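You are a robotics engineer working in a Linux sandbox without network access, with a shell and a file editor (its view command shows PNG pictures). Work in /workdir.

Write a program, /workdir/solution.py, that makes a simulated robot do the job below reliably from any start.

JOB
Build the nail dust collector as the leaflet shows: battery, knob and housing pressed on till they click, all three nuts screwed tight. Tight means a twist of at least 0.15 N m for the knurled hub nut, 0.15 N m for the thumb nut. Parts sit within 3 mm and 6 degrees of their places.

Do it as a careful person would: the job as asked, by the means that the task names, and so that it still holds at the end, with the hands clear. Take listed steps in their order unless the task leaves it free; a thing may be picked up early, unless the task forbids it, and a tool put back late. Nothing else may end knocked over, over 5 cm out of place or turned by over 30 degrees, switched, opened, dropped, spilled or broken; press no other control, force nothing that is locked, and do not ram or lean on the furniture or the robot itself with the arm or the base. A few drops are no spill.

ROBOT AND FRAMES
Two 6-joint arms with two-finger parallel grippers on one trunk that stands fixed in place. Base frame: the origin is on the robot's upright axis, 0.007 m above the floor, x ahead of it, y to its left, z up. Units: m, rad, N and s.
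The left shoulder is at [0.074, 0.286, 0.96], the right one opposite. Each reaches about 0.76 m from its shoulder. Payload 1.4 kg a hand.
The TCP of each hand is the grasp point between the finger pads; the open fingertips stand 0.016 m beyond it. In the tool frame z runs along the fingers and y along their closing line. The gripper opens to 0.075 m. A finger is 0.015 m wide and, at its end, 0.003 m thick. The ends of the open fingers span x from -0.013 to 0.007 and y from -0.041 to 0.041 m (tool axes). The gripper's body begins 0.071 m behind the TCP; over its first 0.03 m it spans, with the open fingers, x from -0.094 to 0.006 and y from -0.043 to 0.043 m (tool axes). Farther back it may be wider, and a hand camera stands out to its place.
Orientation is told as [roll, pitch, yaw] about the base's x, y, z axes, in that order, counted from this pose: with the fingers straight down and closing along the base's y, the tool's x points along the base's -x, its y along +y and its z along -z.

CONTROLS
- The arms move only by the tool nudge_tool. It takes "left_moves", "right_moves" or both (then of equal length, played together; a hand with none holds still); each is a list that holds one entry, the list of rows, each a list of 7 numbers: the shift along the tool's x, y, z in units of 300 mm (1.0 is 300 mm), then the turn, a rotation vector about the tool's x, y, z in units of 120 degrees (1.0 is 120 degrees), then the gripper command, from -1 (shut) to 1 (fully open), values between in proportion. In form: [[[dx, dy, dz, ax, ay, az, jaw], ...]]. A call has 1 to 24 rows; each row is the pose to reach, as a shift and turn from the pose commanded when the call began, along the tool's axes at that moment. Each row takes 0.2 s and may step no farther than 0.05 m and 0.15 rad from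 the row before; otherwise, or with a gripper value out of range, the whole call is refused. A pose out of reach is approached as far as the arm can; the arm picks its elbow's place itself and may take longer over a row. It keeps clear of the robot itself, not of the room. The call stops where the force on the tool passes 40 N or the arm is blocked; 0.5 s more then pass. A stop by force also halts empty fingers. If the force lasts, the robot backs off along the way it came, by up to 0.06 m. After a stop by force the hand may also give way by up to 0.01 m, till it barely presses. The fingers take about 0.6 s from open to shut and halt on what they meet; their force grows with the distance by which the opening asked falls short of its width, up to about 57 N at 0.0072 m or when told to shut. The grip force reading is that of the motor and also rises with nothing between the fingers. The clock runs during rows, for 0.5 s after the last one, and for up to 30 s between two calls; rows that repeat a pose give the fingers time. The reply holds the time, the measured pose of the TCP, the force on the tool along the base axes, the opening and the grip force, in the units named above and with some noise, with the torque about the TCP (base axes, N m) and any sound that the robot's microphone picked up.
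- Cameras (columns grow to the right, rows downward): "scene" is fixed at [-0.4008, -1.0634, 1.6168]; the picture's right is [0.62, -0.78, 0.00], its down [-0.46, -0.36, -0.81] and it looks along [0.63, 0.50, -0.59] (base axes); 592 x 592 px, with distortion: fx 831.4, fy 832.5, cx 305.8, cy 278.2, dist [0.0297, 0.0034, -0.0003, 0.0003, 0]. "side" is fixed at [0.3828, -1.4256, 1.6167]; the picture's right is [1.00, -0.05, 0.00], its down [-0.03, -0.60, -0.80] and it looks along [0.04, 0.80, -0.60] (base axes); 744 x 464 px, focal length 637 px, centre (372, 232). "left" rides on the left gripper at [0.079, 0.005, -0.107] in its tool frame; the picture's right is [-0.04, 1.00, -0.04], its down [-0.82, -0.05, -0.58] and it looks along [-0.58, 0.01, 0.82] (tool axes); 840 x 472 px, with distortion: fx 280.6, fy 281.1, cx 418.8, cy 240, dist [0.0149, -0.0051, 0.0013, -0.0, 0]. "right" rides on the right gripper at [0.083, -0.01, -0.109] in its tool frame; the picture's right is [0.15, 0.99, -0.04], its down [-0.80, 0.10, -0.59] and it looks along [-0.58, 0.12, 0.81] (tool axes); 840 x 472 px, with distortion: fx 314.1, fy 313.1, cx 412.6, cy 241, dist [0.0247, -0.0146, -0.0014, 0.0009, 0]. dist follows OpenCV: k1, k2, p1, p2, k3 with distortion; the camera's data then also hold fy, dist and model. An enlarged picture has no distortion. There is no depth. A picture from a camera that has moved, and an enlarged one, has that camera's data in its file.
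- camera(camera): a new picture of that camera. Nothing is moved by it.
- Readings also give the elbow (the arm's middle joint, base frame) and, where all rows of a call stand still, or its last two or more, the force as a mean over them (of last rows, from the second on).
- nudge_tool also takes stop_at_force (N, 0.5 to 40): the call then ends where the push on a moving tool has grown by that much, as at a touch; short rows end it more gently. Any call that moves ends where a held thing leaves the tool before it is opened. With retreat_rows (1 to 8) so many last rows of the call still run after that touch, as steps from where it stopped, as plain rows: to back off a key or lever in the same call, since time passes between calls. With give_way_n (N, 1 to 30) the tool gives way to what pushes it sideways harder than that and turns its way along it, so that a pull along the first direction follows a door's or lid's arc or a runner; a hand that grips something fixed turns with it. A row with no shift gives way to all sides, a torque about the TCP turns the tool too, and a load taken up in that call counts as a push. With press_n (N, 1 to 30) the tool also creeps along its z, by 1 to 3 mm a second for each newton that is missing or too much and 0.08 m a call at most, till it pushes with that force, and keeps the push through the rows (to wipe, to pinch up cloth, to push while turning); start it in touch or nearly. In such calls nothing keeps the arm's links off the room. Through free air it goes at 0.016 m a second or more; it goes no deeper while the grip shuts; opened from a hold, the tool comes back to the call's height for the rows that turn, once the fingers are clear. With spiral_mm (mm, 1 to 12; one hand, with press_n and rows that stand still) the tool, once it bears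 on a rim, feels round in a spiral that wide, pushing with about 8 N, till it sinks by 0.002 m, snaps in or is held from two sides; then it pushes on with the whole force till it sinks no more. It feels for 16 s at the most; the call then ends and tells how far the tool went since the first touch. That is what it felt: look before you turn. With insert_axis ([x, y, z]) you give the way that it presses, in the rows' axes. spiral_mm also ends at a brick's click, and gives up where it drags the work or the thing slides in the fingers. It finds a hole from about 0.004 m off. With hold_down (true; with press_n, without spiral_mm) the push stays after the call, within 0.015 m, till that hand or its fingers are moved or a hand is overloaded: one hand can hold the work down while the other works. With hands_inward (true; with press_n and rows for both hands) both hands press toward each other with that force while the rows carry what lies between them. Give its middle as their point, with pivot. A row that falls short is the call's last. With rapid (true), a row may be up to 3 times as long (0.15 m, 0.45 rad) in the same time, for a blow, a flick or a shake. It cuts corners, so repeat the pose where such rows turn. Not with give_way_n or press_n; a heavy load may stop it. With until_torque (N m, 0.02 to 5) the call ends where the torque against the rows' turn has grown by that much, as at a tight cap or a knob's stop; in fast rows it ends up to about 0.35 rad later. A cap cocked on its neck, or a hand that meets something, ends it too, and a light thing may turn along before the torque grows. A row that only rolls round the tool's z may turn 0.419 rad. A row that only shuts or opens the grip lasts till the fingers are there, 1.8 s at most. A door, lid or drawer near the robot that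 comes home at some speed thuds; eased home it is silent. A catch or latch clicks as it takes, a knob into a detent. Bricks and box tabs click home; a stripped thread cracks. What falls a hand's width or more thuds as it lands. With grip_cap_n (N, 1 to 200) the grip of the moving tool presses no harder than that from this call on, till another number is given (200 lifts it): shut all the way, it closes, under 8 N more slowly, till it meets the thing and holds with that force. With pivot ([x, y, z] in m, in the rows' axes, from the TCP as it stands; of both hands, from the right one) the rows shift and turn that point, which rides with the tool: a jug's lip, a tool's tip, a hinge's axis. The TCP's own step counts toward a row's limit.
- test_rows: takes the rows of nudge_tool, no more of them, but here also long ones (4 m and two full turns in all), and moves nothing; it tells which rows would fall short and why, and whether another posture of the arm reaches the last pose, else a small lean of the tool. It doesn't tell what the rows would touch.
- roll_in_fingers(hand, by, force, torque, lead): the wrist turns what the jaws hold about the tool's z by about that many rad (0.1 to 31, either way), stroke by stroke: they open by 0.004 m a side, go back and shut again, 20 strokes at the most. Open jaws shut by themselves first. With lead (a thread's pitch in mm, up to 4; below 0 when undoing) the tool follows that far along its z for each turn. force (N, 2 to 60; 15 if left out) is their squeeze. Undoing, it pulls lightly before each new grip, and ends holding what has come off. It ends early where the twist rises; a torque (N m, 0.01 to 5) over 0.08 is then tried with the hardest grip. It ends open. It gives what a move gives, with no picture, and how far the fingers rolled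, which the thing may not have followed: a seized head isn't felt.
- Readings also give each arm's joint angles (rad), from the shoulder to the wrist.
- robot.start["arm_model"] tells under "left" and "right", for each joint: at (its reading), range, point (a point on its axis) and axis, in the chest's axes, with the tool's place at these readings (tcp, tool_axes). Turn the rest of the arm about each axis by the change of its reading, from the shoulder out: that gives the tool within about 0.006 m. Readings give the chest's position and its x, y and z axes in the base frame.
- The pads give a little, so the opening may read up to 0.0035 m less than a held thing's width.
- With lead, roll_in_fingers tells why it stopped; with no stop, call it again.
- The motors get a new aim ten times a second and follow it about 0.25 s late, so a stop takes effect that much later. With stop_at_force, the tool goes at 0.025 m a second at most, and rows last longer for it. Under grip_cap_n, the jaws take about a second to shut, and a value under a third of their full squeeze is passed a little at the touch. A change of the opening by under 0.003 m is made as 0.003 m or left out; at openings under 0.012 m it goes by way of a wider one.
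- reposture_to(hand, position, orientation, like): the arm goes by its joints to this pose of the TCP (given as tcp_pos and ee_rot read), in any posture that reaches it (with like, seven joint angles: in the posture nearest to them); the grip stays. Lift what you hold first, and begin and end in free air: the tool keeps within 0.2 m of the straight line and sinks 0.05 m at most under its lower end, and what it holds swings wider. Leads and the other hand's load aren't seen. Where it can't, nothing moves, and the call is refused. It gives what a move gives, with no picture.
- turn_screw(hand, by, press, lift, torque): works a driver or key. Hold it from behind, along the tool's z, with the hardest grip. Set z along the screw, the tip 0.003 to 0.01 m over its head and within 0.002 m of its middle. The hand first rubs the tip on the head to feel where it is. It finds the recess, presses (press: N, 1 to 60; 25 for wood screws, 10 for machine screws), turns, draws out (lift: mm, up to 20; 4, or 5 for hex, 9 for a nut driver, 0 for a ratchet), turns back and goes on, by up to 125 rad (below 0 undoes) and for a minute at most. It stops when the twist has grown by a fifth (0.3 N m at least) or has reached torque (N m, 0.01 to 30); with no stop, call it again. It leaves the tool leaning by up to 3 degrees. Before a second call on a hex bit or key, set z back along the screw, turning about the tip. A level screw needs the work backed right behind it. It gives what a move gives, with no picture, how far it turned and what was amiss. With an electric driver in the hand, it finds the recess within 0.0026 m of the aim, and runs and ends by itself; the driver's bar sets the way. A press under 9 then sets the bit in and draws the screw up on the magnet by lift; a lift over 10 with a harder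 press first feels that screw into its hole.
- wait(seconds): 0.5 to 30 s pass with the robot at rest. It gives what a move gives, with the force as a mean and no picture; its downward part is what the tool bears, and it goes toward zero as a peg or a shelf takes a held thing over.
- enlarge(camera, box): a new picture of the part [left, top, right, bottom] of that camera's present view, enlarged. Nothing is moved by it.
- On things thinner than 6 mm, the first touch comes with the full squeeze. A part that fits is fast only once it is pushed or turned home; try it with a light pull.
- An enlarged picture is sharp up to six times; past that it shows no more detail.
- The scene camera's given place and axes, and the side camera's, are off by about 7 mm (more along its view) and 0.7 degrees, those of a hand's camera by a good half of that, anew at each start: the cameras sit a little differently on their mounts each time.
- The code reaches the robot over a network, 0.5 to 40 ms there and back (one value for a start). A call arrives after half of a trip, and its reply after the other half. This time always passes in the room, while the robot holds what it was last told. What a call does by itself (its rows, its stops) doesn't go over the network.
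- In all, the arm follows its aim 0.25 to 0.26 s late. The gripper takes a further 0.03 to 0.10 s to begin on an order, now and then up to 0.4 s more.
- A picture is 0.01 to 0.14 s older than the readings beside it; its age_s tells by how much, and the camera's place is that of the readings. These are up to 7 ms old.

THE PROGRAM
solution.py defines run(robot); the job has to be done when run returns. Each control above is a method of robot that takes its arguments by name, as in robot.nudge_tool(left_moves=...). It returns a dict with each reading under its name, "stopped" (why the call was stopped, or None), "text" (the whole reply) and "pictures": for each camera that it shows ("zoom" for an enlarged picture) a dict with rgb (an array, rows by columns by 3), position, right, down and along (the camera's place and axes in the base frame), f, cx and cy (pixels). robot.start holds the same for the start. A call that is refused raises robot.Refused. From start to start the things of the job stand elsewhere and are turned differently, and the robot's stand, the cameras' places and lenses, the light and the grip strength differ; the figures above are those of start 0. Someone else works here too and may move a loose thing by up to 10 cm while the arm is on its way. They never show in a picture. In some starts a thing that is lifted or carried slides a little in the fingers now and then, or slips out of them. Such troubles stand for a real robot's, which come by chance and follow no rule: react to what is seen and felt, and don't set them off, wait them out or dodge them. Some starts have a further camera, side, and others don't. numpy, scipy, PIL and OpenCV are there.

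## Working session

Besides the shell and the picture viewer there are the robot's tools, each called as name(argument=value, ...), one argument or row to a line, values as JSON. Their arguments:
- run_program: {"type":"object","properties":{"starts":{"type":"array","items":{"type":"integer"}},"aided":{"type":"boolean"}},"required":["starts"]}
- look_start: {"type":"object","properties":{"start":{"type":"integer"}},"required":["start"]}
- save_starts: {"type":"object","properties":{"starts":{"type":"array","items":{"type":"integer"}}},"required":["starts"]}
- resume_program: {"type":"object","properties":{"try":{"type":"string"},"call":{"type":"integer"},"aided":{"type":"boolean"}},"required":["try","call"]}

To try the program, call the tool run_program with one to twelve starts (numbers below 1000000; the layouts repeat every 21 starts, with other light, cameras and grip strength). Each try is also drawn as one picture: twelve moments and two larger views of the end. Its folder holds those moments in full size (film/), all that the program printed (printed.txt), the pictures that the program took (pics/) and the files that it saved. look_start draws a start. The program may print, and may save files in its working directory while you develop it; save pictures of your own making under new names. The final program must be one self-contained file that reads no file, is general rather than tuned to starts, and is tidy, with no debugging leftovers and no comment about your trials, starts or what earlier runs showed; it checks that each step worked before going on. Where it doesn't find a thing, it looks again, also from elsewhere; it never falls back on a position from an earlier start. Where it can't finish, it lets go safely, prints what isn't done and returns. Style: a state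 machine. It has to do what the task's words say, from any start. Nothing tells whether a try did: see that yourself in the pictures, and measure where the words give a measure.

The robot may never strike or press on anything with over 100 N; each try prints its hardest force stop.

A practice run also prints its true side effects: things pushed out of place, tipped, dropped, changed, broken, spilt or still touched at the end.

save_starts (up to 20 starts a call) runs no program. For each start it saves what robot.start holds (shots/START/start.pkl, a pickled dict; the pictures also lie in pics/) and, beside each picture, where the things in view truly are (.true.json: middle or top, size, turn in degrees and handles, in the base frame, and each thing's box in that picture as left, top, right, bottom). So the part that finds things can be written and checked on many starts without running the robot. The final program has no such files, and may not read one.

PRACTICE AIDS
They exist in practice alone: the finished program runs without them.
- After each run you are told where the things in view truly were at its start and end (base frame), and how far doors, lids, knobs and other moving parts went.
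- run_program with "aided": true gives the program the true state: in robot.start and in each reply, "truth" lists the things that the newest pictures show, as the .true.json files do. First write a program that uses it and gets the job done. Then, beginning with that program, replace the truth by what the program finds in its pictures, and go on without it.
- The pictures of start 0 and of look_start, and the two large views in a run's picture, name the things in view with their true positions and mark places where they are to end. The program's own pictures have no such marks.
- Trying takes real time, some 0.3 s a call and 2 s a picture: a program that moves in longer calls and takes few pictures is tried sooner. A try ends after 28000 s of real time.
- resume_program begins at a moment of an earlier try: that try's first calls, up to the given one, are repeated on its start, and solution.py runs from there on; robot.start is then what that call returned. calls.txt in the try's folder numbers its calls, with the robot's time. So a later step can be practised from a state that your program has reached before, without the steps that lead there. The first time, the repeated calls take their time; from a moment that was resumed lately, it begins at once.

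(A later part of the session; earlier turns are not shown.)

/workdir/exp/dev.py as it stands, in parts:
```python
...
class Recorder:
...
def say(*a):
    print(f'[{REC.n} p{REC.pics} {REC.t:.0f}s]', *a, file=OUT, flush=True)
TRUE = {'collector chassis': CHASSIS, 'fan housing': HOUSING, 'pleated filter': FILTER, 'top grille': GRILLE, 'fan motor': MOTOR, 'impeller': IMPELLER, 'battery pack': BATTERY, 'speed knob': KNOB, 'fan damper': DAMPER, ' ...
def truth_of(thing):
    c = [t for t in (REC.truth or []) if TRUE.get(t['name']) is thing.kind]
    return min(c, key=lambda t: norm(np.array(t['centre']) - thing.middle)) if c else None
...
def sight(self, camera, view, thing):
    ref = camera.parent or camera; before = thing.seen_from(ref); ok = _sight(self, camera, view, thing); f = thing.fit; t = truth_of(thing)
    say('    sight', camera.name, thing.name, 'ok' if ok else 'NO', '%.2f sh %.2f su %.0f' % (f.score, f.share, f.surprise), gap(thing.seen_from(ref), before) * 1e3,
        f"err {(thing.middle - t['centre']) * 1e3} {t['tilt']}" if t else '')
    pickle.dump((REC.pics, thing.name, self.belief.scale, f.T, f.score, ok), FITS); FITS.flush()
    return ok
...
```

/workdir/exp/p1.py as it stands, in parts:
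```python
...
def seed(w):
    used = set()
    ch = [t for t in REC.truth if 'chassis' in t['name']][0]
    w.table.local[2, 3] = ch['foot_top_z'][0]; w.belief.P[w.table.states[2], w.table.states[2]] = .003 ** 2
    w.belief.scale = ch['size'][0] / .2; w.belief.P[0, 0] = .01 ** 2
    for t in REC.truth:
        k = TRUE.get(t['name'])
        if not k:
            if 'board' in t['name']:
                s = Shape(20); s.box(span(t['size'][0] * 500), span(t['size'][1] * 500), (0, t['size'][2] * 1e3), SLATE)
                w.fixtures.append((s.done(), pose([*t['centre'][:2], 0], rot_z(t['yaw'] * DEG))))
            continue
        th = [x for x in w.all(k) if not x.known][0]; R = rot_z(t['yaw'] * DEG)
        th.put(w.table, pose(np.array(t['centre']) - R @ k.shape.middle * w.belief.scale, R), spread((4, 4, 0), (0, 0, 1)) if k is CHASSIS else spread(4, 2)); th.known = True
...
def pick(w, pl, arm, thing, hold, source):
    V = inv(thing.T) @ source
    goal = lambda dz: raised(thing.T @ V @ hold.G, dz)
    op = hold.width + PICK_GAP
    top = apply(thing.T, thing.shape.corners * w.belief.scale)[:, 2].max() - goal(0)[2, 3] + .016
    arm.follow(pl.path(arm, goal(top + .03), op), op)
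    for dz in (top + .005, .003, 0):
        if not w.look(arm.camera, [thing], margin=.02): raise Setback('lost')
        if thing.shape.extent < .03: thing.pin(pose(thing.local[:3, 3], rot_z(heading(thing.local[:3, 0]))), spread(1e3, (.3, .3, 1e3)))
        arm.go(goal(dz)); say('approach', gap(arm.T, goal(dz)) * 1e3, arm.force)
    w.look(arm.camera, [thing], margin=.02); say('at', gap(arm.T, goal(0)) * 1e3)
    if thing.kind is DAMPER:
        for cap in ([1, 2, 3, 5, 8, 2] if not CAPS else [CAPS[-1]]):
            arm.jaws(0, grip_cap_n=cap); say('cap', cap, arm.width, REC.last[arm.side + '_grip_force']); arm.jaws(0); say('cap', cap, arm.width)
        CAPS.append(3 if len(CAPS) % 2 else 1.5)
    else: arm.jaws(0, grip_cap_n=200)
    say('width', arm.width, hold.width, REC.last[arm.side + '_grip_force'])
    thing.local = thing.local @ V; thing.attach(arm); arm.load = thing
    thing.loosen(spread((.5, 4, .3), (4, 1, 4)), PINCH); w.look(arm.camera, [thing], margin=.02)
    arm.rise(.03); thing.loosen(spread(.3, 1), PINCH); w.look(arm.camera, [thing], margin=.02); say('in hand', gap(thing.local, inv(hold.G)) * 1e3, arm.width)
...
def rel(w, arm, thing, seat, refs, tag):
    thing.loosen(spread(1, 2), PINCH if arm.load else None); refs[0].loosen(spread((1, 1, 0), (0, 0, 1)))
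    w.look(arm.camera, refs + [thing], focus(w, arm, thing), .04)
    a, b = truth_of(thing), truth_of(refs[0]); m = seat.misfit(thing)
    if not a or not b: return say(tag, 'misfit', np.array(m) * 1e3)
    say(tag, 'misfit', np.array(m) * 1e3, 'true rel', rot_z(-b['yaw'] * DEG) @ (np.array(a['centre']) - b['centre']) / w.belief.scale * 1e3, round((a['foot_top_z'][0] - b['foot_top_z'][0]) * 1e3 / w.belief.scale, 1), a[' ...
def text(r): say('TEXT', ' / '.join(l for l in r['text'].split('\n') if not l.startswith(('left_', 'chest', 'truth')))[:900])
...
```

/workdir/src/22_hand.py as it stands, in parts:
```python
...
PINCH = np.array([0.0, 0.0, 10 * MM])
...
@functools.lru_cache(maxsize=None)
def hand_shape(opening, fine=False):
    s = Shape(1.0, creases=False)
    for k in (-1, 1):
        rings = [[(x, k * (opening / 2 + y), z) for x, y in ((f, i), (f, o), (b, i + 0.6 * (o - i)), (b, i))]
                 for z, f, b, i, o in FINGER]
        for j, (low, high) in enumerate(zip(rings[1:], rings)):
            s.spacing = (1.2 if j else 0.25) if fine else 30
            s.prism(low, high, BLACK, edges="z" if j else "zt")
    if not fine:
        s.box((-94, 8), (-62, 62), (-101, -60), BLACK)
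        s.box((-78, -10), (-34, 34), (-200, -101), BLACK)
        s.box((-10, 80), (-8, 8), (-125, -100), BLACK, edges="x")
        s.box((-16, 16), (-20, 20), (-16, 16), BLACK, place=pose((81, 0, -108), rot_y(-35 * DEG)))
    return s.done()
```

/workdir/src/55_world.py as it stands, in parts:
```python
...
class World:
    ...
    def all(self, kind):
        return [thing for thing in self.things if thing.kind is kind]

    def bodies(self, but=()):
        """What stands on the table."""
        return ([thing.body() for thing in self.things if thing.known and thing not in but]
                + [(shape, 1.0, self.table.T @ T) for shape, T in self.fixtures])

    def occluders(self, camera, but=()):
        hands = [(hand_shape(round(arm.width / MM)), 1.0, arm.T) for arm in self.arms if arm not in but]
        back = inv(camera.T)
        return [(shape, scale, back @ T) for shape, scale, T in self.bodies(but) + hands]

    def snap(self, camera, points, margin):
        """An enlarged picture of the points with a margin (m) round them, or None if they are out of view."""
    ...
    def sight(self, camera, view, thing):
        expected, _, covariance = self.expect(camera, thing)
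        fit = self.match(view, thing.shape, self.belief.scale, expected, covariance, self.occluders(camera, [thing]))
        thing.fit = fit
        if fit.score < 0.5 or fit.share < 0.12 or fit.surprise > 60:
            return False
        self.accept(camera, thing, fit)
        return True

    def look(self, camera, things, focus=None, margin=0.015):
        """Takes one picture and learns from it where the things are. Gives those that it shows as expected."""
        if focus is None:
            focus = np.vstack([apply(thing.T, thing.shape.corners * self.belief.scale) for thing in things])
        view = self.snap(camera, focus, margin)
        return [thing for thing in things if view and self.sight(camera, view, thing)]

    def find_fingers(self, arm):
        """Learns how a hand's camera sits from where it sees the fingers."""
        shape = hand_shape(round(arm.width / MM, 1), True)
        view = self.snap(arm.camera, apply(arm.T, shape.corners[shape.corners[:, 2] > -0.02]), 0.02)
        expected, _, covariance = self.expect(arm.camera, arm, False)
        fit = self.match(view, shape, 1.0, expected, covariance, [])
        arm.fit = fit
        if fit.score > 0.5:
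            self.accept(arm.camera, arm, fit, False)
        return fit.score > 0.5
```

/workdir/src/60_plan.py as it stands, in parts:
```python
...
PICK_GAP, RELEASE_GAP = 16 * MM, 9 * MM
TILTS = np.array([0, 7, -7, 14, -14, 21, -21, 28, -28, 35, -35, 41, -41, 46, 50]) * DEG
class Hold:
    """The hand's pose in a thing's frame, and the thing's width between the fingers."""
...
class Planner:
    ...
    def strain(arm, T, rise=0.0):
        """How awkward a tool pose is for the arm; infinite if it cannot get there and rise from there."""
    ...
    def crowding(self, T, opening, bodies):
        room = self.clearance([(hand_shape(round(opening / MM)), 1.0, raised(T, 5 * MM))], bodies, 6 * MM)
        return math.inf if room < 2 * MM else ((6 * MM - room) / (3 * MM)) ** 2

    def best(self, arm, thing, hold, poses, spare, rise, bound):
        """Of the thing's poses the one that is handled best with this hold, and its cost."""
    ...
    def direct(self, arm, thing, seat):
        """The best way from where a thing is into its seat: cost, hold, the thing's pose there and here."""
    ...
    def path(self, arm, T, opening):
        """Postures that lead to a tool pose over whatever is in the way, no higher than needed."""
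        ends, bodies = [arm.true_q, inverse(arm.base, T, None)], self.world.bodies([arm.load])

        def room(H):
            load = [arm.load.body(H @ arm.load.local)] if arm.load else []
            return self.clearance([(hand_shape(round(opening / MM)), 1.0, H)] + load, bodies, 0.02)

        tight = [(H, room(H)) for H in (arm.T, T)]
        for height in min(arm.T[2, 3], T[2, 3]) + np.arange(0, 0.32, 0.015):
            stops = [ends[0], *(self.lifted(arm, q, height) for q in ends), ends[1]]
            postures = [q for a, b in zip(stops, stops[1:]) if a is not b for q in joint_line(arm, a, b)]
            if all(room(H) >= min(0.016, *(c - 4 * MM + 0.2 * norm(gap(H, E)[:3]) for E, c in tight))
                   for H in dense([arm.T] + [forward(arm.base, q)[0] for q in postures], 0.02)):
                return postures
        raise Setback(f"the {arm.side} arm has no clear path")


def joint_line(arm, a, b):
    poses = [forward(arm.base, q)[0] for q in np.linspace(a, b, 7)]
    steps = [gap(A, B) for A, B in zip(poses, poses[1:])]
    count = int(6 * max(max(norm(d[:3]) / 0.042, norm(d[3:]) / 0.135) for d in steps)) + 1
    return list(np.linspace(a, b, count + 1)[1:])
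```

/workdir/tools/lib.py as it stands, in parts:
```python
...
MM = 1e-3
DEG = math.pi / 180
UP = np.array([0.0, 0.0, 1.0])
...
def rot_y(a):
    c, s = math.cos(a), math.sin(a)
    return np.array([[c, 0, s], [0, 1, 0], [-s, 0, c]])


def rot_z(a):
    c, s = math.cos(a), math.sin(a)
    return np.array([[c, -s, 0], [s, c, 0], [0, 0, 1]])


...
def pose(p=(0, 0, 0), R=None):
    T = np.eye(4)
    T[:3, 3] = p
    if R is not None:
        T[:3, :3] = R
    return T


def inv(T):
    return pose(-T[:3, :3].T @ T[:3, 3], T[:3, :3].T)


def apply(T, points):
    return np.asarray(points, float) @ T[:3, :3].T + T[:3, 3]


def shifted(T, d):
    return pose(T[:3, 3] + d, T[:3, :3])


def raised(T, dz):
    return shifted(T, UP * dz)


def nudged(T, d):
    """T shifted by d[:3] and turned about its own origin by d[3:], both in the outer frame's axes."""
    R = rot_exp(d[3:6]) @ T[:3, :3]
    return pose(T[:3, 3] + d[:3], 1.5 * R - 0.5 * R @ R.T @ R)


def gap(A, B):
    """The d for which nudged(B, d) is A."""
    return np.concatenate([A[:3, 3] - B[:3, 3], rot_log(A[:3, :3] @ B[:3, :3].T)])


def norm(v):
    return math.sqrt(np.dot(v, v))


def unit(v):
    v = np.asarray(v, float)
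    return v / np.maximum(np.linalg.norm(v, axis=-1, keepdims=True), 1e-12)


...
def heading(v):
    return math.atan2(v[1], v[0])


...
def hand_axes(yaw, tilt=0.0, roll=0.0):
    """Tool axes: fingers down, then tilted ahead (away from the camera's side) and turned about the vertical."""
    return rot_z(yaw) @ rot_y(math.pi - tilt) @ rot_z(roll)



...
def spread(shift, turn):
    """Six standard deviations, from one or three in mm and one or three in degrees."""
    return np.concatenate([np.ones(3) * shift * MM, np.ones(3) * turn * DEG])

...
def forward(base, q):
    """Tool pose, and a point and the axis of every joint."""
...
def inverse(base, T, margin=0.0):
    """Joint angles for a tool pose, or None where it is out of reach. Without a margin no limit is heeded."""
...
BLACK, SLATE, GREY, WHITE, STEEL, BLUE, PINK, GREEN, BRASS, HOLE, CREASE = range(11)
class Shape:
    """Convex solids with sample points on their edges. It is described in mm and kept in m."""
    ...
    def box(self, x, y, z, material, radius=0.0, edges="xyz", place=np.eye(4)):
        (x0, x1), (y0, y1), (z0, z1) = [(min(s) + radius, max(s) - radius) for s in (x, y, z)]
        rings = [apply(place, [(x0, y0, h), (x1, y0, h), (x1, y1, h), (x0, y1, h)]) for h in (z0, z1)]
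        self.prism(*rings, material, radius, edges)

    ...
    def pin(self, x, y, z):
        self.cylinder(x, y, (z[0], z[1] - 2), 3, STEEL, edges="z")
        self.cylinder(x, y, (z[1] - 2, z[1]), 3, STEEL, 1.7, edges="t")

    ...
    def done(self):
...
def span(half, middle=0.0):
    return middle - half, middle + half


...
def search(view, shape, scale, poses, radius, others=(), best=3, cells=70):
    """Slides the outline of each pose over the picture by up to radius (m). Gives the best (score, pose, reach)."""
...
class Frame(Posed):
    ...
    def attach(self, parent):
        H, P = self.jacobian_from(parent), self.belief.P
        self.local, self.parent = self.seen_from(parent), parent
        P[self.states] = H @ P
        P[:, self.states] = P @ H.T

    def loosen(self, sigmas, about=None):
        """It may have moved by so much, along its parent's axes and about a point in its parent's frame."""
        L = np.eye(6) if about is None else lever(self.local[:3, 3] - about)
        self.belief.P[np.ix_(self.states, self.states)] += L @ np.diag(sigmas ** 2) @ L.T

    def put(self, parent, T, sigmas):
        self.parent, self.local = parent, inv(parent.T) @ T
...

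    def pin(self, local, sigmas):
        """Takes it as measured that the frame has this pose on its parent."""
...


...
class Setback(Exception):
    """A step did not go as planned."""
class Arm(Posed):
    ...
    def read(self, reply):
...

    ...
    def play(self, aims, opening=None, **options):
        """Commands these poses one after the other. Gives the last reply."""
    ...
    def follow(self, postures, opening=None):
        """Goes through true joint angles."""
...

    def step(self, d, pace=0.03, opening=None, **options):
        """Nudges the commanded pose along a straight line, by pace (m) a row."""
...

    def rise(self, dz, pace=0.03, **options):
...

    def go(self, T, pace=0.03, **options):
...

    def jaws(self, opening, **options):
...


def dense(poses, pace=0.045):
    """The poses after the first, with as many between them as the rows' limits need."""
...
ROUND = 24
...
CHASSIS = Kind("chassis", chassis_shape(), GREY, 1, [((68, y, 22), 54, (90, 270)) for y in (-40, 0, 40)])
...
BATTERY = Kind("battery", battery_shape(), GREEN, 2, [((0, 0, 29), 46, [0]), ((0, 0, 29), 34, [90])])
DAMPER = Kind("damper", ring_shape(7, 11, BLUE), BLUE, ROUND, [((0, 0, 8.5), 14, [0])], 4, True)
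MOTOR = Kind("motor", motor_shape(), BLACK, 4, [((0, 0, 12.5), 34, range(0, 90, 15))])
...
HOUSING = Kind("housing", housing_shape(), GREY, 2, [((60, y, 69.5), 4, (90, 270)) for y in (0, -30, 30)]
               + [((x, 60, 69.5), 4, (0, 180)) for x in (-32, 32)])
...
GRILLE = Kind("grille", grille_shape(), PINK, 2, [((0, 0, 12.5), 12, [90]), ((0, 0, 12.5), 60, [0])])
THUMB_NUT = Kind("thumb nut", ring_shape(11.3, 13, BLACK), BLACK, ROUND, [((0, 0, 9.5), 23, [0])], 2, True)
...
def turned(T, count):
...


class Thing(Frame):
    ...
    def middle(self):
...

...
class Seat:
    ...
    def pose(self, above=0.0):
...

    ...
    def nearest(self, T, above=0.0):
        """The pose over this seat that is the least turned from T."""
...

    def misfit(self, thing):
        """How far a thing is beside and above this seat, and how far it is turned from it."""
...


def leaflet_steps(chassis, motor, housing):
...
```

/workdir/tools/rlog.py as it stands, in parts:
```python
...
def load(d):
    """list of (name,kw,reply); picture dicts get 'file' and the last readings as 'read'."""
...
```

```bash
cd /workdir && python3 - <<'E'
import re
def sub(f,a,b):
    s=open(f).read(); assert a in s,(f,a); open(f,'w').write(s.replace(a,b))
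sub('src/22_hand.py','def hand_shape(opening, fine=False):','def hand_shape(opening, body=True, fine=False):')
sub('src/22_hand.py','    if not fine:\n','    if body:\n')
sub('src/55_world.py','hand_shape(round(arm.width / MM)), 1.0, arm.T) for arm in self.arms if arm not in but]','hand_shape(round(arm.width / MM), arm.camera is not camera), 1.0, arm.T) for arm in self.arms]')
sub('src/55_world.py','round(arm.width / MM, 1), True)','round(arm.width / MM, 1), False, True)')
sub('src/55_world.py','fit.share < 0.12 or','(fit.share < 0.12 and fit.count < 60) or')
sub('src/60_plan.py','''        tight = [(H, room(H)) for H in (arm.T, T)]
''','''        needed = [min(0.008, room(arm.T) - 4 * MM), 0.016, min(0.008, room(T) - 4 * MM)]
''')
sub('src/60_plan.py','''            postures = [q for a, b in zip(stops, stops[1:]) if a is not b for q in joint_line(arm, a, b)]
            if all(room(H) >= min(0.016, *(c - 4 * MM + 0.2 * norm(gap(H, E)[:3]) for E, c in tight))
                   for H in dense([arm.T] + [forward(arm.base, q)[0] for q in postures], 0.02)):
                return postures
''','''            legs = [[] if a is b else joint_line(arm, a, b) for a, b in zip(stops, stops[1:])]
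            if all(room(H) >= least for first, leg, least in zip(stops, legs, needed)
                   for H in dense([forward(arm.base, q)[0] for q in [first] + leg], 0.02)):
                return sum(legs, [])
''')
E
cat > exp/p2.py <<'E'

import os
START = int(os.getcwd().split('start')[-1]) if 'start' in os.getcwd() else 0
def seed(w):
    ch = [t for t in REC.truth if 'chassis' in t['name']][0]
    w.table.local[2, 3] = ch['foot_top_z'][0]; w.belief.P[w.table.states[2], w.table.states[2]] = .003 ** 2
    w.belief.scale = ch['size'][0] / .2; w.belief.P[0, 0] = .01 ** 2
    for t in REC.truth:
        k = TRUE.get(t['name'])
        if not k:
            if 'board' in t['name']:
                s = Shape(20); s.box(span(t['size'][0] * 500), span(t['size'][1] * 500), (0, t['size'][2] * 1e3), SLATE)
                w.fixtures.append((s.done(), pose([*t['centre'][:2], 0], rot_z(t['yaw'] * DEG))))
            continue
        th = [x for x in w.all(k) if not x.known][0]; R = rot_z(t['yaw'] * DEG)
        if t['tilt'] > 60: R = R @ rot_y(math.pi / 2)
        th.put(w.table, pose(np.array(t['centre']) - R @ k.shape.middle * w.belief.scale, R), spread((4, 4, 0), (0, 0, 1)) if k is CHASSIS else spread(4, 2)); th.known = True
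def focus(w, arm, thing):
    return np.vstack([apply(thing.T, thing.shape.corners * w.belief.scale)])
def level(thing):
    thing.pin(pose(thing.local[:3, 3], rot_z(heading(thing.local[:3, 0]))), spread(1e3, (.3, .3, 1e3)))
def gf(arm): return REC.last[arm.side + '_grip_force']
def tq(arm): return np.array(REC.last[arm.side + '_ft_torque'])
SQ = []
def pick(w, pl, arm, thing, hold, source):
    V = inv(thing.T) @ source
    goal = lambda dz: raised(thing.T @ V @ hold.G, dz)
    op = hold.width + PICK_GAP
    top = apply(thing.T, thing.shape.corners * w.belief.scale)[:, 2].max() - goal(0)[2, 3] + .016
    arm.follow(pl.path(arm, goal(top + .03), op), op)
    for dz in (top + .005, .003, 0):
        if not w.look(arm.camera, [thing], margin=.02): raise Setback('lost')
        if thing.shape.extent < .03: level(thing)
        arm.go(goal(dz)); say('approach', gap(arm.T, goal(dz)) * 1e3, arm.force)
    w.look(arm.camera, [thing], margin=.02); say('at', gap(arm.T, goal(0)) * 1e3)
    if thing.kind is DAMPER:
        if not SQ:
            for sq in (0, .5, 1, 1.5, 2, 3):
                arm.jaws(hold.width - sq * MM); a = arm.width; arm.jaws(hold.width - sq * MM); w.snap(arm.camera, focus(w, arm, thing), .005)
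                say('squeeze', sq, round(hold.width * 1e3, 2), a, arm.width, gf(arm)); arm.jaws(.02)
        SQ.append([1.2, .8, 1.6, 1.0][len(SQ) % 4]); arm.play([arm.aim] * 3, hold.width - SQ[-1] * MM)
    else: arm.jaws(0)
    say('width', arm.width, hold.width, gf(arm), SQ[-1:])
    thing.local = thing.local @ V; thing.attach(arm); arm.load = thing
    thing.loosen(spread((.5, 4, .3), (4, 1, 4)), PINCH); thing.pin(inv(hold.G), spread((1e3, .3, 1e3), (1, 1e3, 1)) if thing.kind.turns != ROUND else spread((1e3, .3, 1e3), 1e3)); w.look(arm.camera, [thing], margin=.02)
    arm.rise(.03); thing.loosen(spread(.3, 1), PINCH); w.look(arm.camera, [thing], margin=.02); say('in hand', gap(thing.local, inv(hold.G)) * 1e3, arm.width)
def servo(w, arm, thing, seat, above, refs, n, tol, off=(0, 0, 0)):
    for k in range(n):
        thing.loosen(spread(.05, .05), PINCH)
        w.look(arm.camera, refs + [thing], focus(w, arm, thing), .04)
        X = shifted(seat.nearest(thing.T, above), np.array(off)); e = gap(X, thing.T); say('servo', e * 1e3, arm.force)
        if norm(e[:2]) < tol and abs(e[2]) < .002 and norm(e[3:]) * thing.shape.extent < 2 * tol: return
        arm.play([nudged(arm.aim, gap(X @ inv(thing.local), arm.T) * (1 if norm(e[:3]) > .003 else .7))] * 3)
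def rel(w, arm, thing, seat, refs, tag):
    thing.loosen(spread(1, 1), PINCH if arm.load else None); refs[0].loosen(spread((1, 1, 0), (0, 0, 1)))
    w.look(arm.camera, refs + [thing], focus(w, arm, thing), .04)
    a, b = truth_of(thing), truth_of(refs[0]); m = seat.misfit(thing)
    if not a or not b: return say(tag, 'misfit', np.array(m) * 1e3, a)
    say(tag, 'misfit', np.array(m) * 1e3, 'true rel', rot_z(-b['yaw'] * DEG) @ (np.array(a['centre']) - b['centre']) / w.belief.scale * 1e3, round((a['foot_top_z'][0] - b['foot_top_z'][0]) * 1e3 / w.belief.scale, 1), a['yaw'], a['tilt'], 'ch', b['centre'], b['yaw'], 'F', arm.force, 'M', tq(arm).tolist(), 'lag', gap(arm.aim, arm.reading) * 1e3, arm.width)
def two_finger(w, pl, arm, thing, seat, refs):
    c = []
    for X in turned(thing.T, 4):
        for yaw in (45, 225):
            for tilt in (0, .2, .4, -.2, -.4):
                R = hand_axes(yaw * DEG, tilt); m = 60 * MM * w.belief.scale - .0385 / math.sqrt(2)
                H = X @ pose(np.array([m, m, .072 * w.belief.scale]) - R @ (.002, 0, .0162), R); c.append((pl.strain(arm, H, .02), H))
    H = min(c, key=lambda x: x[0])[1]; G = inv(thing.T) @ H
    arm.follow(pl.path(arm, raised(H, .02), .075), .075)
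    for dz in (.006, .004):
        w.look(arm.camera, refs + [thing]); arm.go(raised(thing.T @ G, dz))
    for k in range(14):
        r = arm.rise(-.003, .001); rel(w, arm, thing, seat, refs, 'two')
        if r.get('heard') or arm.force[2] > 31 or r['stopped']: break
    arm.rise(.003 * k + .01); rel(w, arm, thing, seat, refs, 'after two')
    return r.get('heard')
def pry(w, arm, thing, seat, refs):
    axis = np.cross(UP, unit((thing.middle - arm.T[:3, 3]) * (1, 1, 0))); start = arm.aim
    for k in range(10):
        r = arm.step(np.r_[0, 0, -.003 if arm.force[2] < 26 else 0, axis * 1.5 * DEG], .001); rel(w, arm, thing, seat, refs, f'pry {k}')
        if r.get('heard') or r['stopped']: break
    arm.play(dense([arm.aim, start], .005)); return r.get('heard')
def strokes(w, pl, arm, thing, seat, refs):
    def hand(yaw, tilt, dz=0):
        h = Hold(thing, (np.array([0, 0, .0085]), .02, 0), tilt); return pose(seat.pose(seat.misfit(thing)[1] + dz)[:3, 3], rot_z(yaw)) @ h.G
    rad = heading(thing.middle - arm.base); best = []
    for tilt in TILTS[:11]:
        run_ = []
        for y in np.arange(2.0, -2.01, -.1):
            H = hand(rad + y, tilt); ok = pl.strain(arm, H) < 1e3 and pl.crowding(H, .032, w.bodies([thing])) < 1e3
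            run_ = run_ + [rad + y] if ok else []
            if len(run_) > len(best): best, bt = run_, tilt
    say('stroke', len(best), bt / DEG); y0, y1 = best[0], best[-1]; op = .033; pitch = .002
    arm.follow(pl.path(arm, hand(y0, bt, .02), op), op)
    for k in range(14):
        for j in range(2):
            thing.loosen(spread((.3, .3, 2), .3)); rel(w, arm, thing, seat, refs, f'before {k}'); arm.go(hand(y0, bt))
        z0 = seat.misfit(thing)[1]; arm.jaws(0); say('shut', arm.width, arm.force, tq(arm).tolist())
        n = 1 if z0 > .003 else 6
        for j in range(n):
            a = y0 + (y1 - y0) * j / n; b = y0 + (y1 - y0) * (j + 1) / n
            try: arm.follow([inverse(arm.base, hand(y, bt, -.002 + (y - y0) / 6.28 * pitch), None) for y in np.linspace(a, b, int(abs(a - b) / .14) + 2)[1:]])
            except Setback as e: say(e); break
            w.snap(arm.camera, focus(w, arm, thing), .06); t = truth_of(thing); c = truth_of(refs[0])
            say('  turn', round((b - y0) / DEG), 'F', arm.force, 'M', tq(arm).tolist(), 'lag', gap(arm.aim, arm.reading) * 1e3, t and (t['yaw'], t['centre'], t['tilt']), c and (c['yaw'], c['centre']), arm.width)
            if abs(tq(arm)[2]) > .5: break
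        big = abs(tq(arm)[2]) > .2
        arm.jaws(op); refs[0].loosen(spread((3, 3, 0), (0, 0, 5))); thing.loosen(spread((.3, .3, 2), .3)); rel(w, arm, thing, seat, refs, f'after {k}')
        if big and z0 < .003: break
        arm.follow([inverse(arm.base, hand(y, bt, .002), None) for y in np.linspace(b, y0, int(abs(y0 - b) / .14) + 2)[1:]])
    arm.rise(.03); rel(w, arm, thing, seat, refs, 'end')
def upright(w, pl, arm, thing):
    d = unit((thing.middle - arm.base) * [1, 1, 0]); arm.follow(pl.path(arm, pose(thing.middle - d * .02 + UP * .08, hand_axes(heading(d), .3)), .075), .075)
    v = w.snap(arm.camera, focus(w, arm, thing), .02); C = inv(arm.camera.T); s = w.belief.scale
    Ps = [C @ pose(thing.middle - R @ thing.shape.middle * s, R) for R in (rot_z(a * DEG) @ rot_y(math.pi / 2) for a in range(0, 360, 8))]
    sc, T, _ = search(v, thing.shape, s, Ps, .015, w.occluders(arm.camera, [thing]))[0]; thing.put(w.table, arm.camera.T @ T, spread(4, 4)); w.sight(arm.camera, v, thing)
    say('cap heading', heading(thing.T[:3, 2]) / DEG, 'radial', heading(d) / DEG, truth_of(thing))
    plans = []
    for tilt in (45, -45, 42, -42, 48, -48):
        h = Hold(thing, (np.array([0, 0, .022]), .046, 0), tilt * DEG)
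        a, src = pl.best(arm, thing, h, turned(thing.T, 2), PICK_GAP, .04, 99)
        spot = pose([*thing.middle[:2], thing.middle[2] - .017 * s]); b, dst = pl.best(arm, thing, h, turned(spot, 24), RELEASE_GAP, .04, 99); say(tilt, a, b); plans.append((a + b, h, src, dst))
    c, h, src, dst = min(plans, key=lambda p: p[0]); pick(w, pl, arm, thing, h, src)
    arm.follow(pl.path(arm, raised(dst, .015) @ inv(thing.local), arm.width)); thing.loosen(spread(.3, 2), PINCH); w.look(arm.camera, [thing])
    arm.rise(-.025, .002, stop_at_force=5); say('set down', arm.force, gap(thing.T, dst) * 1e3); arm.jaws(h.width + .015); thing.attach(w.table); arm.load = None
    arm.rise(.05); thing.loosen(spread(3, 3)); w.look(arm.camera, [thing])
def stats(w, pl, arm):
    rng = np.random.default_rng(0); H = pose([.5, -.3, .9], hand_axes(.3, .2)); arm.follow(pl.path(arm, H, .075)); A = arm.aim
    for name, f in dict(one=[1], dwell3=[1] * 3, dwell6=[1] * 6, dwell12=[1] * 12, ramp4=[.25, .5, .75, 1], ramp8=list(np.linspace(0, 1, 9)[1:])).items():
        for size in (1, 4):
            E = []
            for k in range(14):
                d = gap(shifted(A, rng.normal(size=3) * size * MM), arm.aim); arm.play([nudged(arm.aim, d * t) for t in f]); a = arm.reading
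                arm.play([arm.aim]); E.append([*gap(arm.aim, a)[:3], *gap(arm.aim, arm.reading)[:3], *gap(arm.reading, a)[:3]])
            say(name, size, 'mean', (np.mean(E, 0) * 1e3).round(2).tolist(), 'sd', (np.std(E, 0) * 1e3).round(2).tolist())
def run(robot):
    robot = Recorder(robot); w = World(robot); pl = Planner(w); seed(w); arm = w.right
    ch, mo, ho = [w.all(k)[0] for k in (CHASSIS, MOTOR, HOUSING)]; seats = leaflet_steps(ch, mo, ho)
    w.left.follow(pl.path(w.left, pose([.3, .4, 1], hand_axes(0, .3)), .075))
    d = unit((ch.middle - arm.base) * [1, 1, 0])
    for k, (r, z, y) in enumerate([(.1, .16, -.7), (.06, .11, .7), (.1, .13, 0)]):
        arm.follow(pl.path(arm, pose(ch.middle - d * r + UP * z, hand_axes(heading(d) + y, .3)), .075)); w.find_fingers(arm); w.look(arm.camera, [ch])
    if START == 29: return stats(w, pl, arm)
    todo = {25: [2, 5, 3, 4, 6, 7, 8], 34: [2, 5, 3, 4, 6, 7, 8], 33: [9, 11, 12], 54: [9], 40: [9, 1], 46: [1], 55: [1]}[START]
    for seat in [seats[i] for i in todo]:
        kind = seat.kind
        try:
            if seat.host is not ch and not seat.host.seat: continue
            if kind is BATTERY: upright(w, pl, arm, w.all(kind)[0])
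            t0 = _time.time(); plans = [(pl.direct(arm, th, seat), th) for th in w.all(kind) if th.known and not th.seat]
            (cost, hold, source, goal), thing = min(plans, key=lambda p: p[0][0])
            say('=====', kind.name, cost, hold and hold.tilt / DEG, _time.time() - t0)
            if hold is None: continue
            pick(w, pl, arm, thing, hold, source)
            refs = [ch] + ([seat.host] if seat.host is not ch else []) + (w.all(GRILLE) if kind is THUMB_NUT else [])
            say('carry'); arm.follow(pl.path(arm, raised(goal, seat.mouth + .02) @ inv(thing.local), arm.width))
            servo(w, arm, thing, seat, seat.mouth + .003, refs, 9, .0004)
            for k in range(12):
                h = seat.misfit(thing)[1]
                if arm.force[2] > 6 or h < .001: break
                arm.rise(-min(h + .001, .003 if h > seat.mouth - .003 else .008), .001); rel(w, arm, thing, seat, refs, 'down')
            heard = None
            if kind is HOUSING and START != 54: heard = pry(w, arm, thing, seat, refs)
            if kind is BATTERY:
                if seat.misfit(thing)[1] > seat.mouth - .003:
                    r = arm.play([arm.aim] * 2, press_n=10, spiral_mm=3, insert_axis=(-arm.T[2, :3]).tolist()); arm.aim = arm.reading; rel(w, arm, thing, seat, refs, 'spiral')
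                for k in range(10):
                    r = arm.rise(-.003, .001); rel(w, arm, thing, seat, refs, 'pressed')
                    if r.get('heard') or arm.force[2] > 30: break
            for k in range(10):
                if arm.force[2] < 4: break
                arm.rise(.003); say('ease', arm.force, gap(arm.aim, arm.reading) * 1e3)
            arm.jaws(hold.width + RELEASE_GAP); thing.attach(seat.host); arm.load = None; thing.seat = seat
            arm.rise(seat.mouth + .01); thing.loosen(spread((1, 1, 4), 2)); rel(w, arm, thing, seat, refs, 'left')
            if kind is HOUSING and not heard: two_finger(w, pl, arm, thing, seat, refs)
            if seat.fixing == 'screw': strokes(w, pl, arm, thing, seat, refs)
        except Exception:
            say(traceback.format_exc())
            if arm.load: arm.jaws(.05); arm.load.attach(w.table); arm.load = None
            arm.rise(.04)
    if START in (46, 55, 54):
        c = []
        for g in CHASSIS.grips:
            for tilt in TILTS:
                h = Hold(ch, g, tilt); c.append((pl.best(arm, ch, h, [ch.T], PICK_GAP, .04, 99)[0], h))
        cost, h = min(c, key=lambda x: x[0]); say('drag', cost, h.tilt)
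        arm.follow(pl.path(arm, raised(ch.T @ h.G, .05), .07), .07)
        for dz in (.02, 0): w.look(arm.camera, [ch]); arm.go(raised(ch.T @ h.G, dz))
        arm.jaws(0)
        for k in range(3): arm.step(np.array([.025, 0, 0, 0, 0, 0]), .005); w.snap(arm.camera, focus(w, arm, ch), 0); say('dragged', arm.force, tq(arm).tolist(), truth_of(ch))
        arm.jaws(.07); arm.rise(.05)
E
./b exp/dev.py exp/p2.py; rm -rf runs/009*/pics runs/003* runs/006*
```

```text
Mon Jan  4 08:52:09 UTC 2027
```

run_program(
  starts=[25,34,33,54,40,46,29],
  aided=true,
)

```text
start 25: the program ran to its end; ended at 366 s after 395 calls; force stops 0; side effects: none; picture: runs/011_start25/film.png
truly, at the start (base frame, m): collector chassis middle [0.467, -0.175, 0.754], turned -81.0 degrees; fan damper middle [0.348, -0.048, 0.748], turned -39.0 degrees; fan damper middle [0.272, 0.083, 0.748], turned -9.0 degrees; fan damper middle [0.321, 0.247, 0.739], turned 123.0 degrees; fan damper middle [0.28, -0.001, 0.748], turned 99.0 degrees; fan motor middle [0.305, -0.166, 0.756], turned -120.0 degrees; impeller middle [0.502, 0.009, 0.751], turned 10.0 degrees; pleated filter middle [0.524, -0.373, 0.754], turned 6.0 degrees; top grille middle [0.567, -0.52, 0.751], turned -70.0 degrees; battery pack middle [0.439, -0.394, 0.758], turned -72.0 degrees; speed knob middle [0.294, -0.464, 0.741], turned -3.0 degrees; knurled hub nut middle [0.363, -0.294, 0.74], turned 122.0 degrees; fan housing middle [0.508, 0.148, 0.784], turned 25.0 degrees; thumb nut middle [0.397, -0.666, 0.74], turned 132.0 degrees; thumb nut middle [0.528, -0.653, 0.74], turned 153.0 degrees; fan board middle [0.408, 0.078, 0.738], turned -82.0 degrees
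truly, at the end (base frame, m): collector chassis middle [0.467, -0.175, 0.754], turned -81.0 degrees; fan damper middle [0.494, -0.107, 0.75], turned -39.0 degrees; fan damper middle [0.506, -0.18, 0.75], turned -39.0 degrees; fan damper middle [0.432, -0.193, 0.75], turned 72.0 degrees; fan damper middle [0.42, -0.119, 0.75], turned 82.0 degrees; fan motor middle [0.463, -0.15, 0.777], turned -171.0 degrees; impeller middle [0.502, 0.009, 0.751], turned 10.0 degrees; pleated filter middle [0.524, -0.373, 0.754], turned 6.0 degrees; top grille middle [0.567, -0.52, 0.751], turned -70.0 degrees; battery pack middle [0.439, -0.394, 0.758], turned -72.0 degrees; speed knob middle [0.294, -0.464, 0.741], turned -3.0 degrees; knurled hub nut middle [0.463, -0.15, 0.794], turned -16.0 degrees; fan housing middle [0.508, 0.148, 0.784], turned 25.0 degrees; thumb nut middle [0.397, -0.666, 0.74], turned 132.0 degrees; thumb nut middle [0.528, -0.653, 0.74], turned 153.0 degrees; fan board middle [0.408, 0.078, 0.738], turned -82.0 degrees

start 34: the program ran to its end; ended at 441 s after 460 calls; force stops 0; side effects: none; picture: runs/011_start34/film.png
truly, at the start (base frame, m): collector chassis middle [0.508, -0.253, 0.755], turned -107.0 degrees; fan damper middle [0.368, 0.06, 0.738], turned 116.0 degrees; fan damper middle [0.342, -0.009, 0.738], turned -50.0 degrees; fan damper middle [0.35, -0.184, 0.738], turned 46.0 degrees; fan damper middle [0.35, -0.224, 0.738], turned 171.0 degrees; fan motor middle [0.491, -0.029, 0.765], turned -114.0 degrees; impeller middle [0.605, -0.054, 0.75], turned 140.0 degrees; pleated filter middle [0.465, -0.452, 0.754], turned 92.0 degrees; top grille middle [0.517, -0.614, 0.75], turned 58.0 degrees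; battery pack middle [0.37, -0.449, 0.758], turned -41.0 degrees; speed knob middle [0.293, -0.494, 0.749], turned -56.0 degrees; knurled hub nut middle [0.259, -0.508, 0.739], turned -141.0 degrees; fan housing middle [0.6, 0.081, 0.787], turned 77.0 degrees; thumb nut middle [0.381, -0.251, 0.739], turned 160.0 degrees; thumb nut middle [0.313, -0.578, 0.748], turned 22.0 degrees; filter board middle [0.425, -0.535, 0.737], turned -89.0 degrees
truly, at the end (base frame, m): collector chassis middle [0.508, -0.253, 0.755], turned -107.0 degrees; fan damper middle [0.464, -0.253, 0.75], turned 76.0 degrees; fan damper middle [0.544, -0.276, 0.75], turned -115.0 degrees; fan damper middle [0.488, -0.174, 0.75], turned 36.0 degrees; fan damper middle [0.567, -0.197, 0.75], turned 179.0 degrees; fan motor middle [0.516, -0.225, 0.78], turned 163.0 degrees; impeller middle [0.605, -0.054, 0.75], turned 140.0 degrees; pleated filter middle [0.465, -0.452, 0.754], turned 92.0 degrees; top grille middle [0.517, -0.614, 0.75], turned 58.0 degrees; battery pack middle [0.37, -0.449, 0.758], turned -41.0 degrees; speed knob middle [0.293, -0.494, 0.749], turned -56.0 degrees; knurled hub nut middle [0.516, -0.225, 0.799], turned 144.0 degrees; fan housing middle [0.6, 0.081, 0.787], turned 77.0 degrees; thumb nut middle [0.381, -0.251, 0.739], turned 160.0 degrees; thumb nut middle [0.313, -0.578, 0.748], turned 22.0 degrees; dust collector leaflet middle [0.768, -0.291, 0.865], turned -98.0 degrees

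start 33: the program ran to its end; ended at 254 s after 353 calls; force stops 0; side effects: none; picture: runs/011_start33/film.png
truly, at the start (base frame, m): collector chassis middle [0.507, -0.332, 0.764], turned -105.0 degrees; fan damper middle [0.578, 0.182, 0.748], turned 89.0 degrees; fan damper middle [0.38, -0.126, 0.756], turned 159.0 degrees; fan damper middle [0.505, 0.16, 0.748], turned 68.0 degrees; fan damper middle [0.635, -0.277, 0.748], turned 76.0 degrees; fan motor middle [0.48, -0.114, 0.774], turned -68.0 degrees; impeller middle [0.347, -0.322, 0.751], turned 152.0 degrees; pleated filter middle [0.485, -0.526, 0.763], turned -118.0 degrees; top grille middle [0.477, -0.698, 0.759], turned -53.0 degrees; battery pack middle [0.338, -0.439, 0.767], turned 87.0 degrees; speed knob middle [0.281, -0.753, 0.75], turned 86.0 degrees; knurled hub nut middle [0.302, -0.471, 0.756], turned -58.0 degrees; fan housing middle [0.561, 0.004, 0.795], turned -126.0 degrees; thumb nut middle [0.266, -0.405, 0.749], turned 59.0 degrees; thumb nut middle [0.225, -0.736, 0.749], turned -97.0 degrees; fan board middle [0.522, -0.047, 0.746], turned -103.0 degrees
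truly, at the end (base frame, m): collector chassis middle [0.507, -0.332, 0.764], turned -105.0 degrees; fan damper middle [0.578, 0.182, 0.748], turned 89.0 degrees; fan damper middle [0.38, -0.126, 0.756], turned 159.0 degrees; fan damper middle [0.505, 0.16, 0.748], turned 68.0 degrees; fan damper middle [0.635, -0.277, 0.748], turned 76.0 degrees; fan motor middle [0.48, -0.114, 0.774], turned -68.0 degrees; impeller middle [0.347, -0.322, 0.751], turned 152.0 degrees; pleated filter middle [0.485, -0.526, 0.763], turned -118.0 degrees; top grille middle [0.501, -0.309, 0.846], turned -107.0 degrees; battery pack middle [0.338, -0.439, 0.767], turned 87.0 degrees; speed knob middle [0.281, -0.753, 0.75], turned 86.0 degrees; knurled hub nut middle [0.302, -0.471, 0.756], turned -58.0 degrees; fan housing middle [0.514, -0.306, 0.8], turned -106.0 degrees; thumb nut middle [0.266, -0.405, 0.749], turned 59.0 degrees; thumb nut middle [0.617, -0.374, 0.753], turned -143.0 degrees; dust collector leaflet middle [0.755, -0.379, 0.875], turned -99.0 degrees

start 54: the program ran to its end; ended at 82 s after 99 calls; force stops 2, the hardest at 58 N; side effects: none; picture: runs/011_start54/film.png
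truly, at the start (base frame, m): collector chassis middle [0.507, -0.332, 0.764], turned -105.0 degrees; fan damper middle [0.578, 0.182, 0.748], turned 89.0 degrees; fan damper middle [0.38, -0.126, 0.756], turned 159.0 degrees; fan damper middle [0.505, 0.16, 0.748], turned 68.0 degrees; fan damper middle [0.635, -0.277, 0.748], turned 76.0 degrees; fan motor middle [0.48, -0.114, 0.774], turned -68.0 degrees; impeller middle [0.347, -0.322, 0.751], turned 152.0 degrees; pleated filter middle [0.485, -0.526, 0.763], turned -118.0 degrees; top grille middle [0.477, -0.698, 0.759], turned -53.0 degrees; battery pack middle [0.338, -0.439, 0.767], turned 87.0 degrees; speed knob middle [0.281, -0.753, 0.75], turned 86.0 degrees; knurled hub nut middle [0.302, -0.471, 0.756], turned -58.0 degrees; fan housing middle [0.561, 0.004, 0.795], turned -126.0 degrees; thumb nut middle [0.266, -0.405, 0.749], turned 59.0 degrees; thumb nut middle [0.225, -0.736, 0.749], turned -97.0 degrees; fan board middle [0.522, -0.047, 0.746], turned -103.0 degrees
truly, at the end (base frame, m): collector chassis middle [0.507, -0.332, 0.764], turned -105.0 degrees; fan damper middle [0.38, -0.126, 0.756], turned 159.0 degrees; fan motor middle [0.48, -0.114, 0.774], turned -68.0 degrees; impeller middle [0.347, -0.322, 0.751], turned 152.0 degrees; pleated filter middle [0.485, -0.526, 0.763], turned -118.0 degrees; top grille middle [0.477, -0.698, 0.759], turned -53.0 degrees; battery pack middle [0.338, -0.439, 0.767], turned 87.0 degrees; speed knob middle [0.281, -0.753, 0.75], turned 86.0 degrees; knurled hub nut middle [0.302, -0.471, 0.756], turned -58.0 degrees; fan housing middle [0.516, -0.297, 0.803], turned -104.0 degrees; thumb nut middle [0.266, -0.405, 0.749], turned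 59.0 degrees; thumb nut middle [0.225, -0.736, 0.749], turned -97.0 degrees; dust collector leaflet middle [0.755, -0.379, 0.875], turned -99.0 degrees; filter board middle [0.397, -0.586, 0.746], turned -108.0 degrees; fan board middle [0.522, -0.047, 0.746], turned -103.0 degrees

start 40: the program ran to its end; ended at 164 s after 197 calls; force stops 0; side effects: none; picture: runs/011_start40/film.png
truly, at the start (base frame, m): collector chassis middle [0.507, -0.207, 0.752], turned -93.0 degrees; fan damper middle [0.34, 0.068, 0.744], turned -16.0 degrees; fan damper middle [0.362, 0.105, 0.744], turned 15.0 degrees; fan damper middle [0.644, -0.12, 0.736], turned 107.0 degrees; fan motor middle [0.374, -0.274, 0.753], turned -179.0 degrees; impeller middle [0.566, -0.024, 0.747], turned 89.0 degrees; pleated filter middle [0.575, -0.395, 0.751], turned 169.0 degrees; top grille middle [0.626, -0.546, 0.747], turned -172.0 degrees; battery pack middle [0.39, -0.432, 0.755], turned 84.0 degrees; speed knob middle [0.323, -0.447, 0.739], turned -74.0 degrees; knurled hub nut middle [0.338, -0.609, 0.737], turned 118.0 degrees; fan housing middle [0.532, 0.109, 0.781], turned -176.0 degrees; thumb nut middle [0.659, -0.265, 0.737], turned -177.0 degrees; thumb nut middle [0.486, -0.693, 0.737], turned 93.0 degrees; filter board middle [0.505, -0.473, 0.735], turned -88.0 degrees; teal t-shirt middle [0.551, -0.869, 0.74], its own corners (two of the hem, then the upper outer ends) [[0.363, -0.804, 0.739], [0.363, -0.933, 0.74], [0.516, -0.829, 0.74], [0.508, -0.907, 0.736]], the middle of its top edge [0.401, -0.87, 0.737], 32% lying open
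truly, at the end (base frame, m): collector chassis middle [0.507, -0.207, 0.752], turned -93.0 degrees; fan damper middle [0.34, 0.068, 0.744], turned -16.0 degrees; fan damper middle [0.362, 0.105, 0.744], turned 15.0 degrees; fan damper middle [0.644, -0.12, 0.736], turned 107.0 degrees; fan damper middle [0.52, 0.247, 0.736], turned -138.0 degrees; fan motor middle [0.374, -0.274, 0.753], turned -179.0 degrees; impeller middle [0.566, -0.024, 0.747], turned 89.0 degrees; pleated filter middle [0.575, -0.395, 0.751], turned 169.0 degrees; top grille middle [0.626, -0.546, 0.747], turned -172.0 degrees; battery pack middle [0.528, -0.273, 0.771], turned 87.0 degrees; speed knob middle [0.323, -0.447, 0.739], turned -74.0 degrees; knurled hub nut middle [0.338, -0.609, 0.737], turned 118.0 degrees; fan housing middle [0.509, -0.181, 0.786], turned -94.0 degrees; thumb nut middle [0.659, -0.265, 0.737], turned -177.0 degrees; thumb nut middle [0.486, -0.693, 0.737], turned 93.0 degrees; filter board middle [0.505, -0.473, 0.735], turned -88.0 degrees

start 46: the program ran to its end; ended at 80 s after 99 calls; force stops 0; side effects: none; picture: runs/011_start46/film.png
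truly, at the start (base frame, m): collector chassis middle [0.467, -0.175, 0.754], turned -81.0 degrees; fan damper middle [0.348, -0.048, 0.748], turned -39.0 degrees; fan damper middle [0.272, 0.083, 0.748], turned -9.0 degrees; fan damper middle [0.321, 0.247, 0.739], turned 123.0 degrees; fan damper middle [0.28, -0.001, 0.748], turned 99.0 degrees; fan motor middle [0.305, -0.166, 0.756], turned -120.0 degrees; impeller middle [0.502, 0.009, 0.751], turned 10.0 degrees; pleated filter middle [0.524, -0.373, 0.754], turned 6.0 degrees; top grille middle [0.567, -0.52, 0.751], turned -70.0 degrees; battery pack middle [0.439, -0.394, 0.758], turned -72.0 degrees; speed knob middle [0.294, -0.464, 0.741], turned -3.0 degrees; knurled hub nut middle [0.363, -0.294, 0.74], turned 122.0 degrees; fan housing middle [0.508, 0.148, 0.784], turned 25.0 degrees; thumb nut middle [0.397, -0.666, 0.74], turned 132.0 degrees; thumb nut middle [0.528, -0.653, 0.74], turned 153.0 degrees; fan board middle [0.408, 0.078, 0.738], turned -82.0 degrees
truly, at the end (base frame, m): collector chassis middle [0.514, -0.175, 0.754], turned -78.0 degrees; fan damper middle [0.348, -0.048, 0.748], turned -39.0 degrees; fan damper middle [0.272, 0.083, 0.748], turned -9.0 degrees; fan damper middle [0.321, 0.247, 0.739], turned 123.0 degrees; fan damper middle [0.28, -0.001, 0.748], turned 99.0 degrees; fan motor middle [0.305, -0.166, 0.756], turned -120.0 degrees; impeller middle [0.502, 0.009, 0.751], turned 10.0 degrees; pleated filter middle [0.551, -0.387, 0.754], turned 5.0 degrees; top grille middle [0.567, -0.52, 0.751], turned -70.0 degrees; battery pack middle [0.55, -0.231, 0.771], turned -79.0 degrees; speed knob middle [0.294, -0.464, 0.741], turned -3.0 degrees; knurled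 hub nut middle [0.363, -0.294, 0.74], turned 122.0 degrees; fan housing middle [0.508, 0.148, 0.784], turned 25.0 degrees; thumb nut middle [0.397, -0.666, 0.74], turned 132.0 degrees; thumb nut middle [0.528, -0.653, 0.74], turned 153.0 degrees; dust collector leaflet middle [0.725, -0.177, 0.867], turned -79.0 degrees

start 29: the program ran to its end; ended at 410 s after 347 calls; force stops 0; side effects: none; picture: runs/011_start29/film.png
truly, at the start (base frame, m): collector chassis middle [0.458, -0.297, 0.767], turned -100.0 degrees; fan damper middle [0.322, 0.093, 0.75], turned 139.0 degrees; fan damper middle [0.61, -0.04, 0.758], turned 45.0 degrees; fan damper middle [0.353, 0.03, 0.758], turned 175.0 degrees; fan damper middle [0.392, 0.068, 0.758], turned 107.0 degrees; fan motor middle [0.442, 0.207, 0.774], turned -111.0 degrees; impeller middle [0.5, -0.092, 0.762], turned -126.0 degrees; pleated filter middle [0.475, -0.52, 0.766], turned -17.0 degrees; top grille middle [0.455, -0.674, 0.762], turned 168.0 degrees; battery pack middle [0.274, -0.438, 0.77], turned 77.0 degrees; speed knob middle [0.344, -0.271, 0.753], turned 100.0 degrees; knurled hub nut middle [0.225, -0.571, 0.759], turned -25.0 degrees; fan housing middle [0.558, 0.064, 0.799], turned 77.0 degrees; thumb nut middle [0.339, -0.333, 0.751], turned -51.0 degrees; thumb nut middle [0.214, -0.644, 0.759], turned 88.0 degrees; fan board middle [0.488, 0.003, 0.749], turned -103.0 degrees
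truly, at the end (base frame, m): collector chassis middle [0.458, -0.297, 0.767], turned -100.0 degrees; fan damper middle [0.322, 0.093, 0.75], turned 139.0 degrees; fan damper middle [0.61, -0.04, 0.758], turned 45.0 degrees; fan damper middle [0.353, 0.03, 0.758], turned 175.0 degrees; fan damper middle [0.392, 0.068, 0.758], turned 107.0 degrees; fan motor middle [0.442, 0.207, 0.774], turned -111.0 degrees; impeller middle [0.5, -0.092, 0.762], turned -126.0 degrees; pleated filter middle [0.475, -0.52, 0.766], turned -17.0 degrees; top grille middle [0.455, -0.674, 0.762], turned 168.0 degrees; battery pack middle [0.274, -0.438, 0.77], turned 77.0 degrees; speed knob middle [0.344, -0.271, 0.753], turned 100.0 degrees; knurled hub nut middle [0.225, -0.571, 0.759], turned -25.0 degrees; fan housing middle [0.558, 0.064, 0.799], turned 77.0 degrees; thumb nut middle [0.339, -0.333, 0.751], turned -51.0 degrees; thumb nut middle [0.214, -0.644, 0.759], turned 88.0 degrees; dust collector leaflet middle [0.704, -0.347, 0.877], turned -101.0 degrees
```

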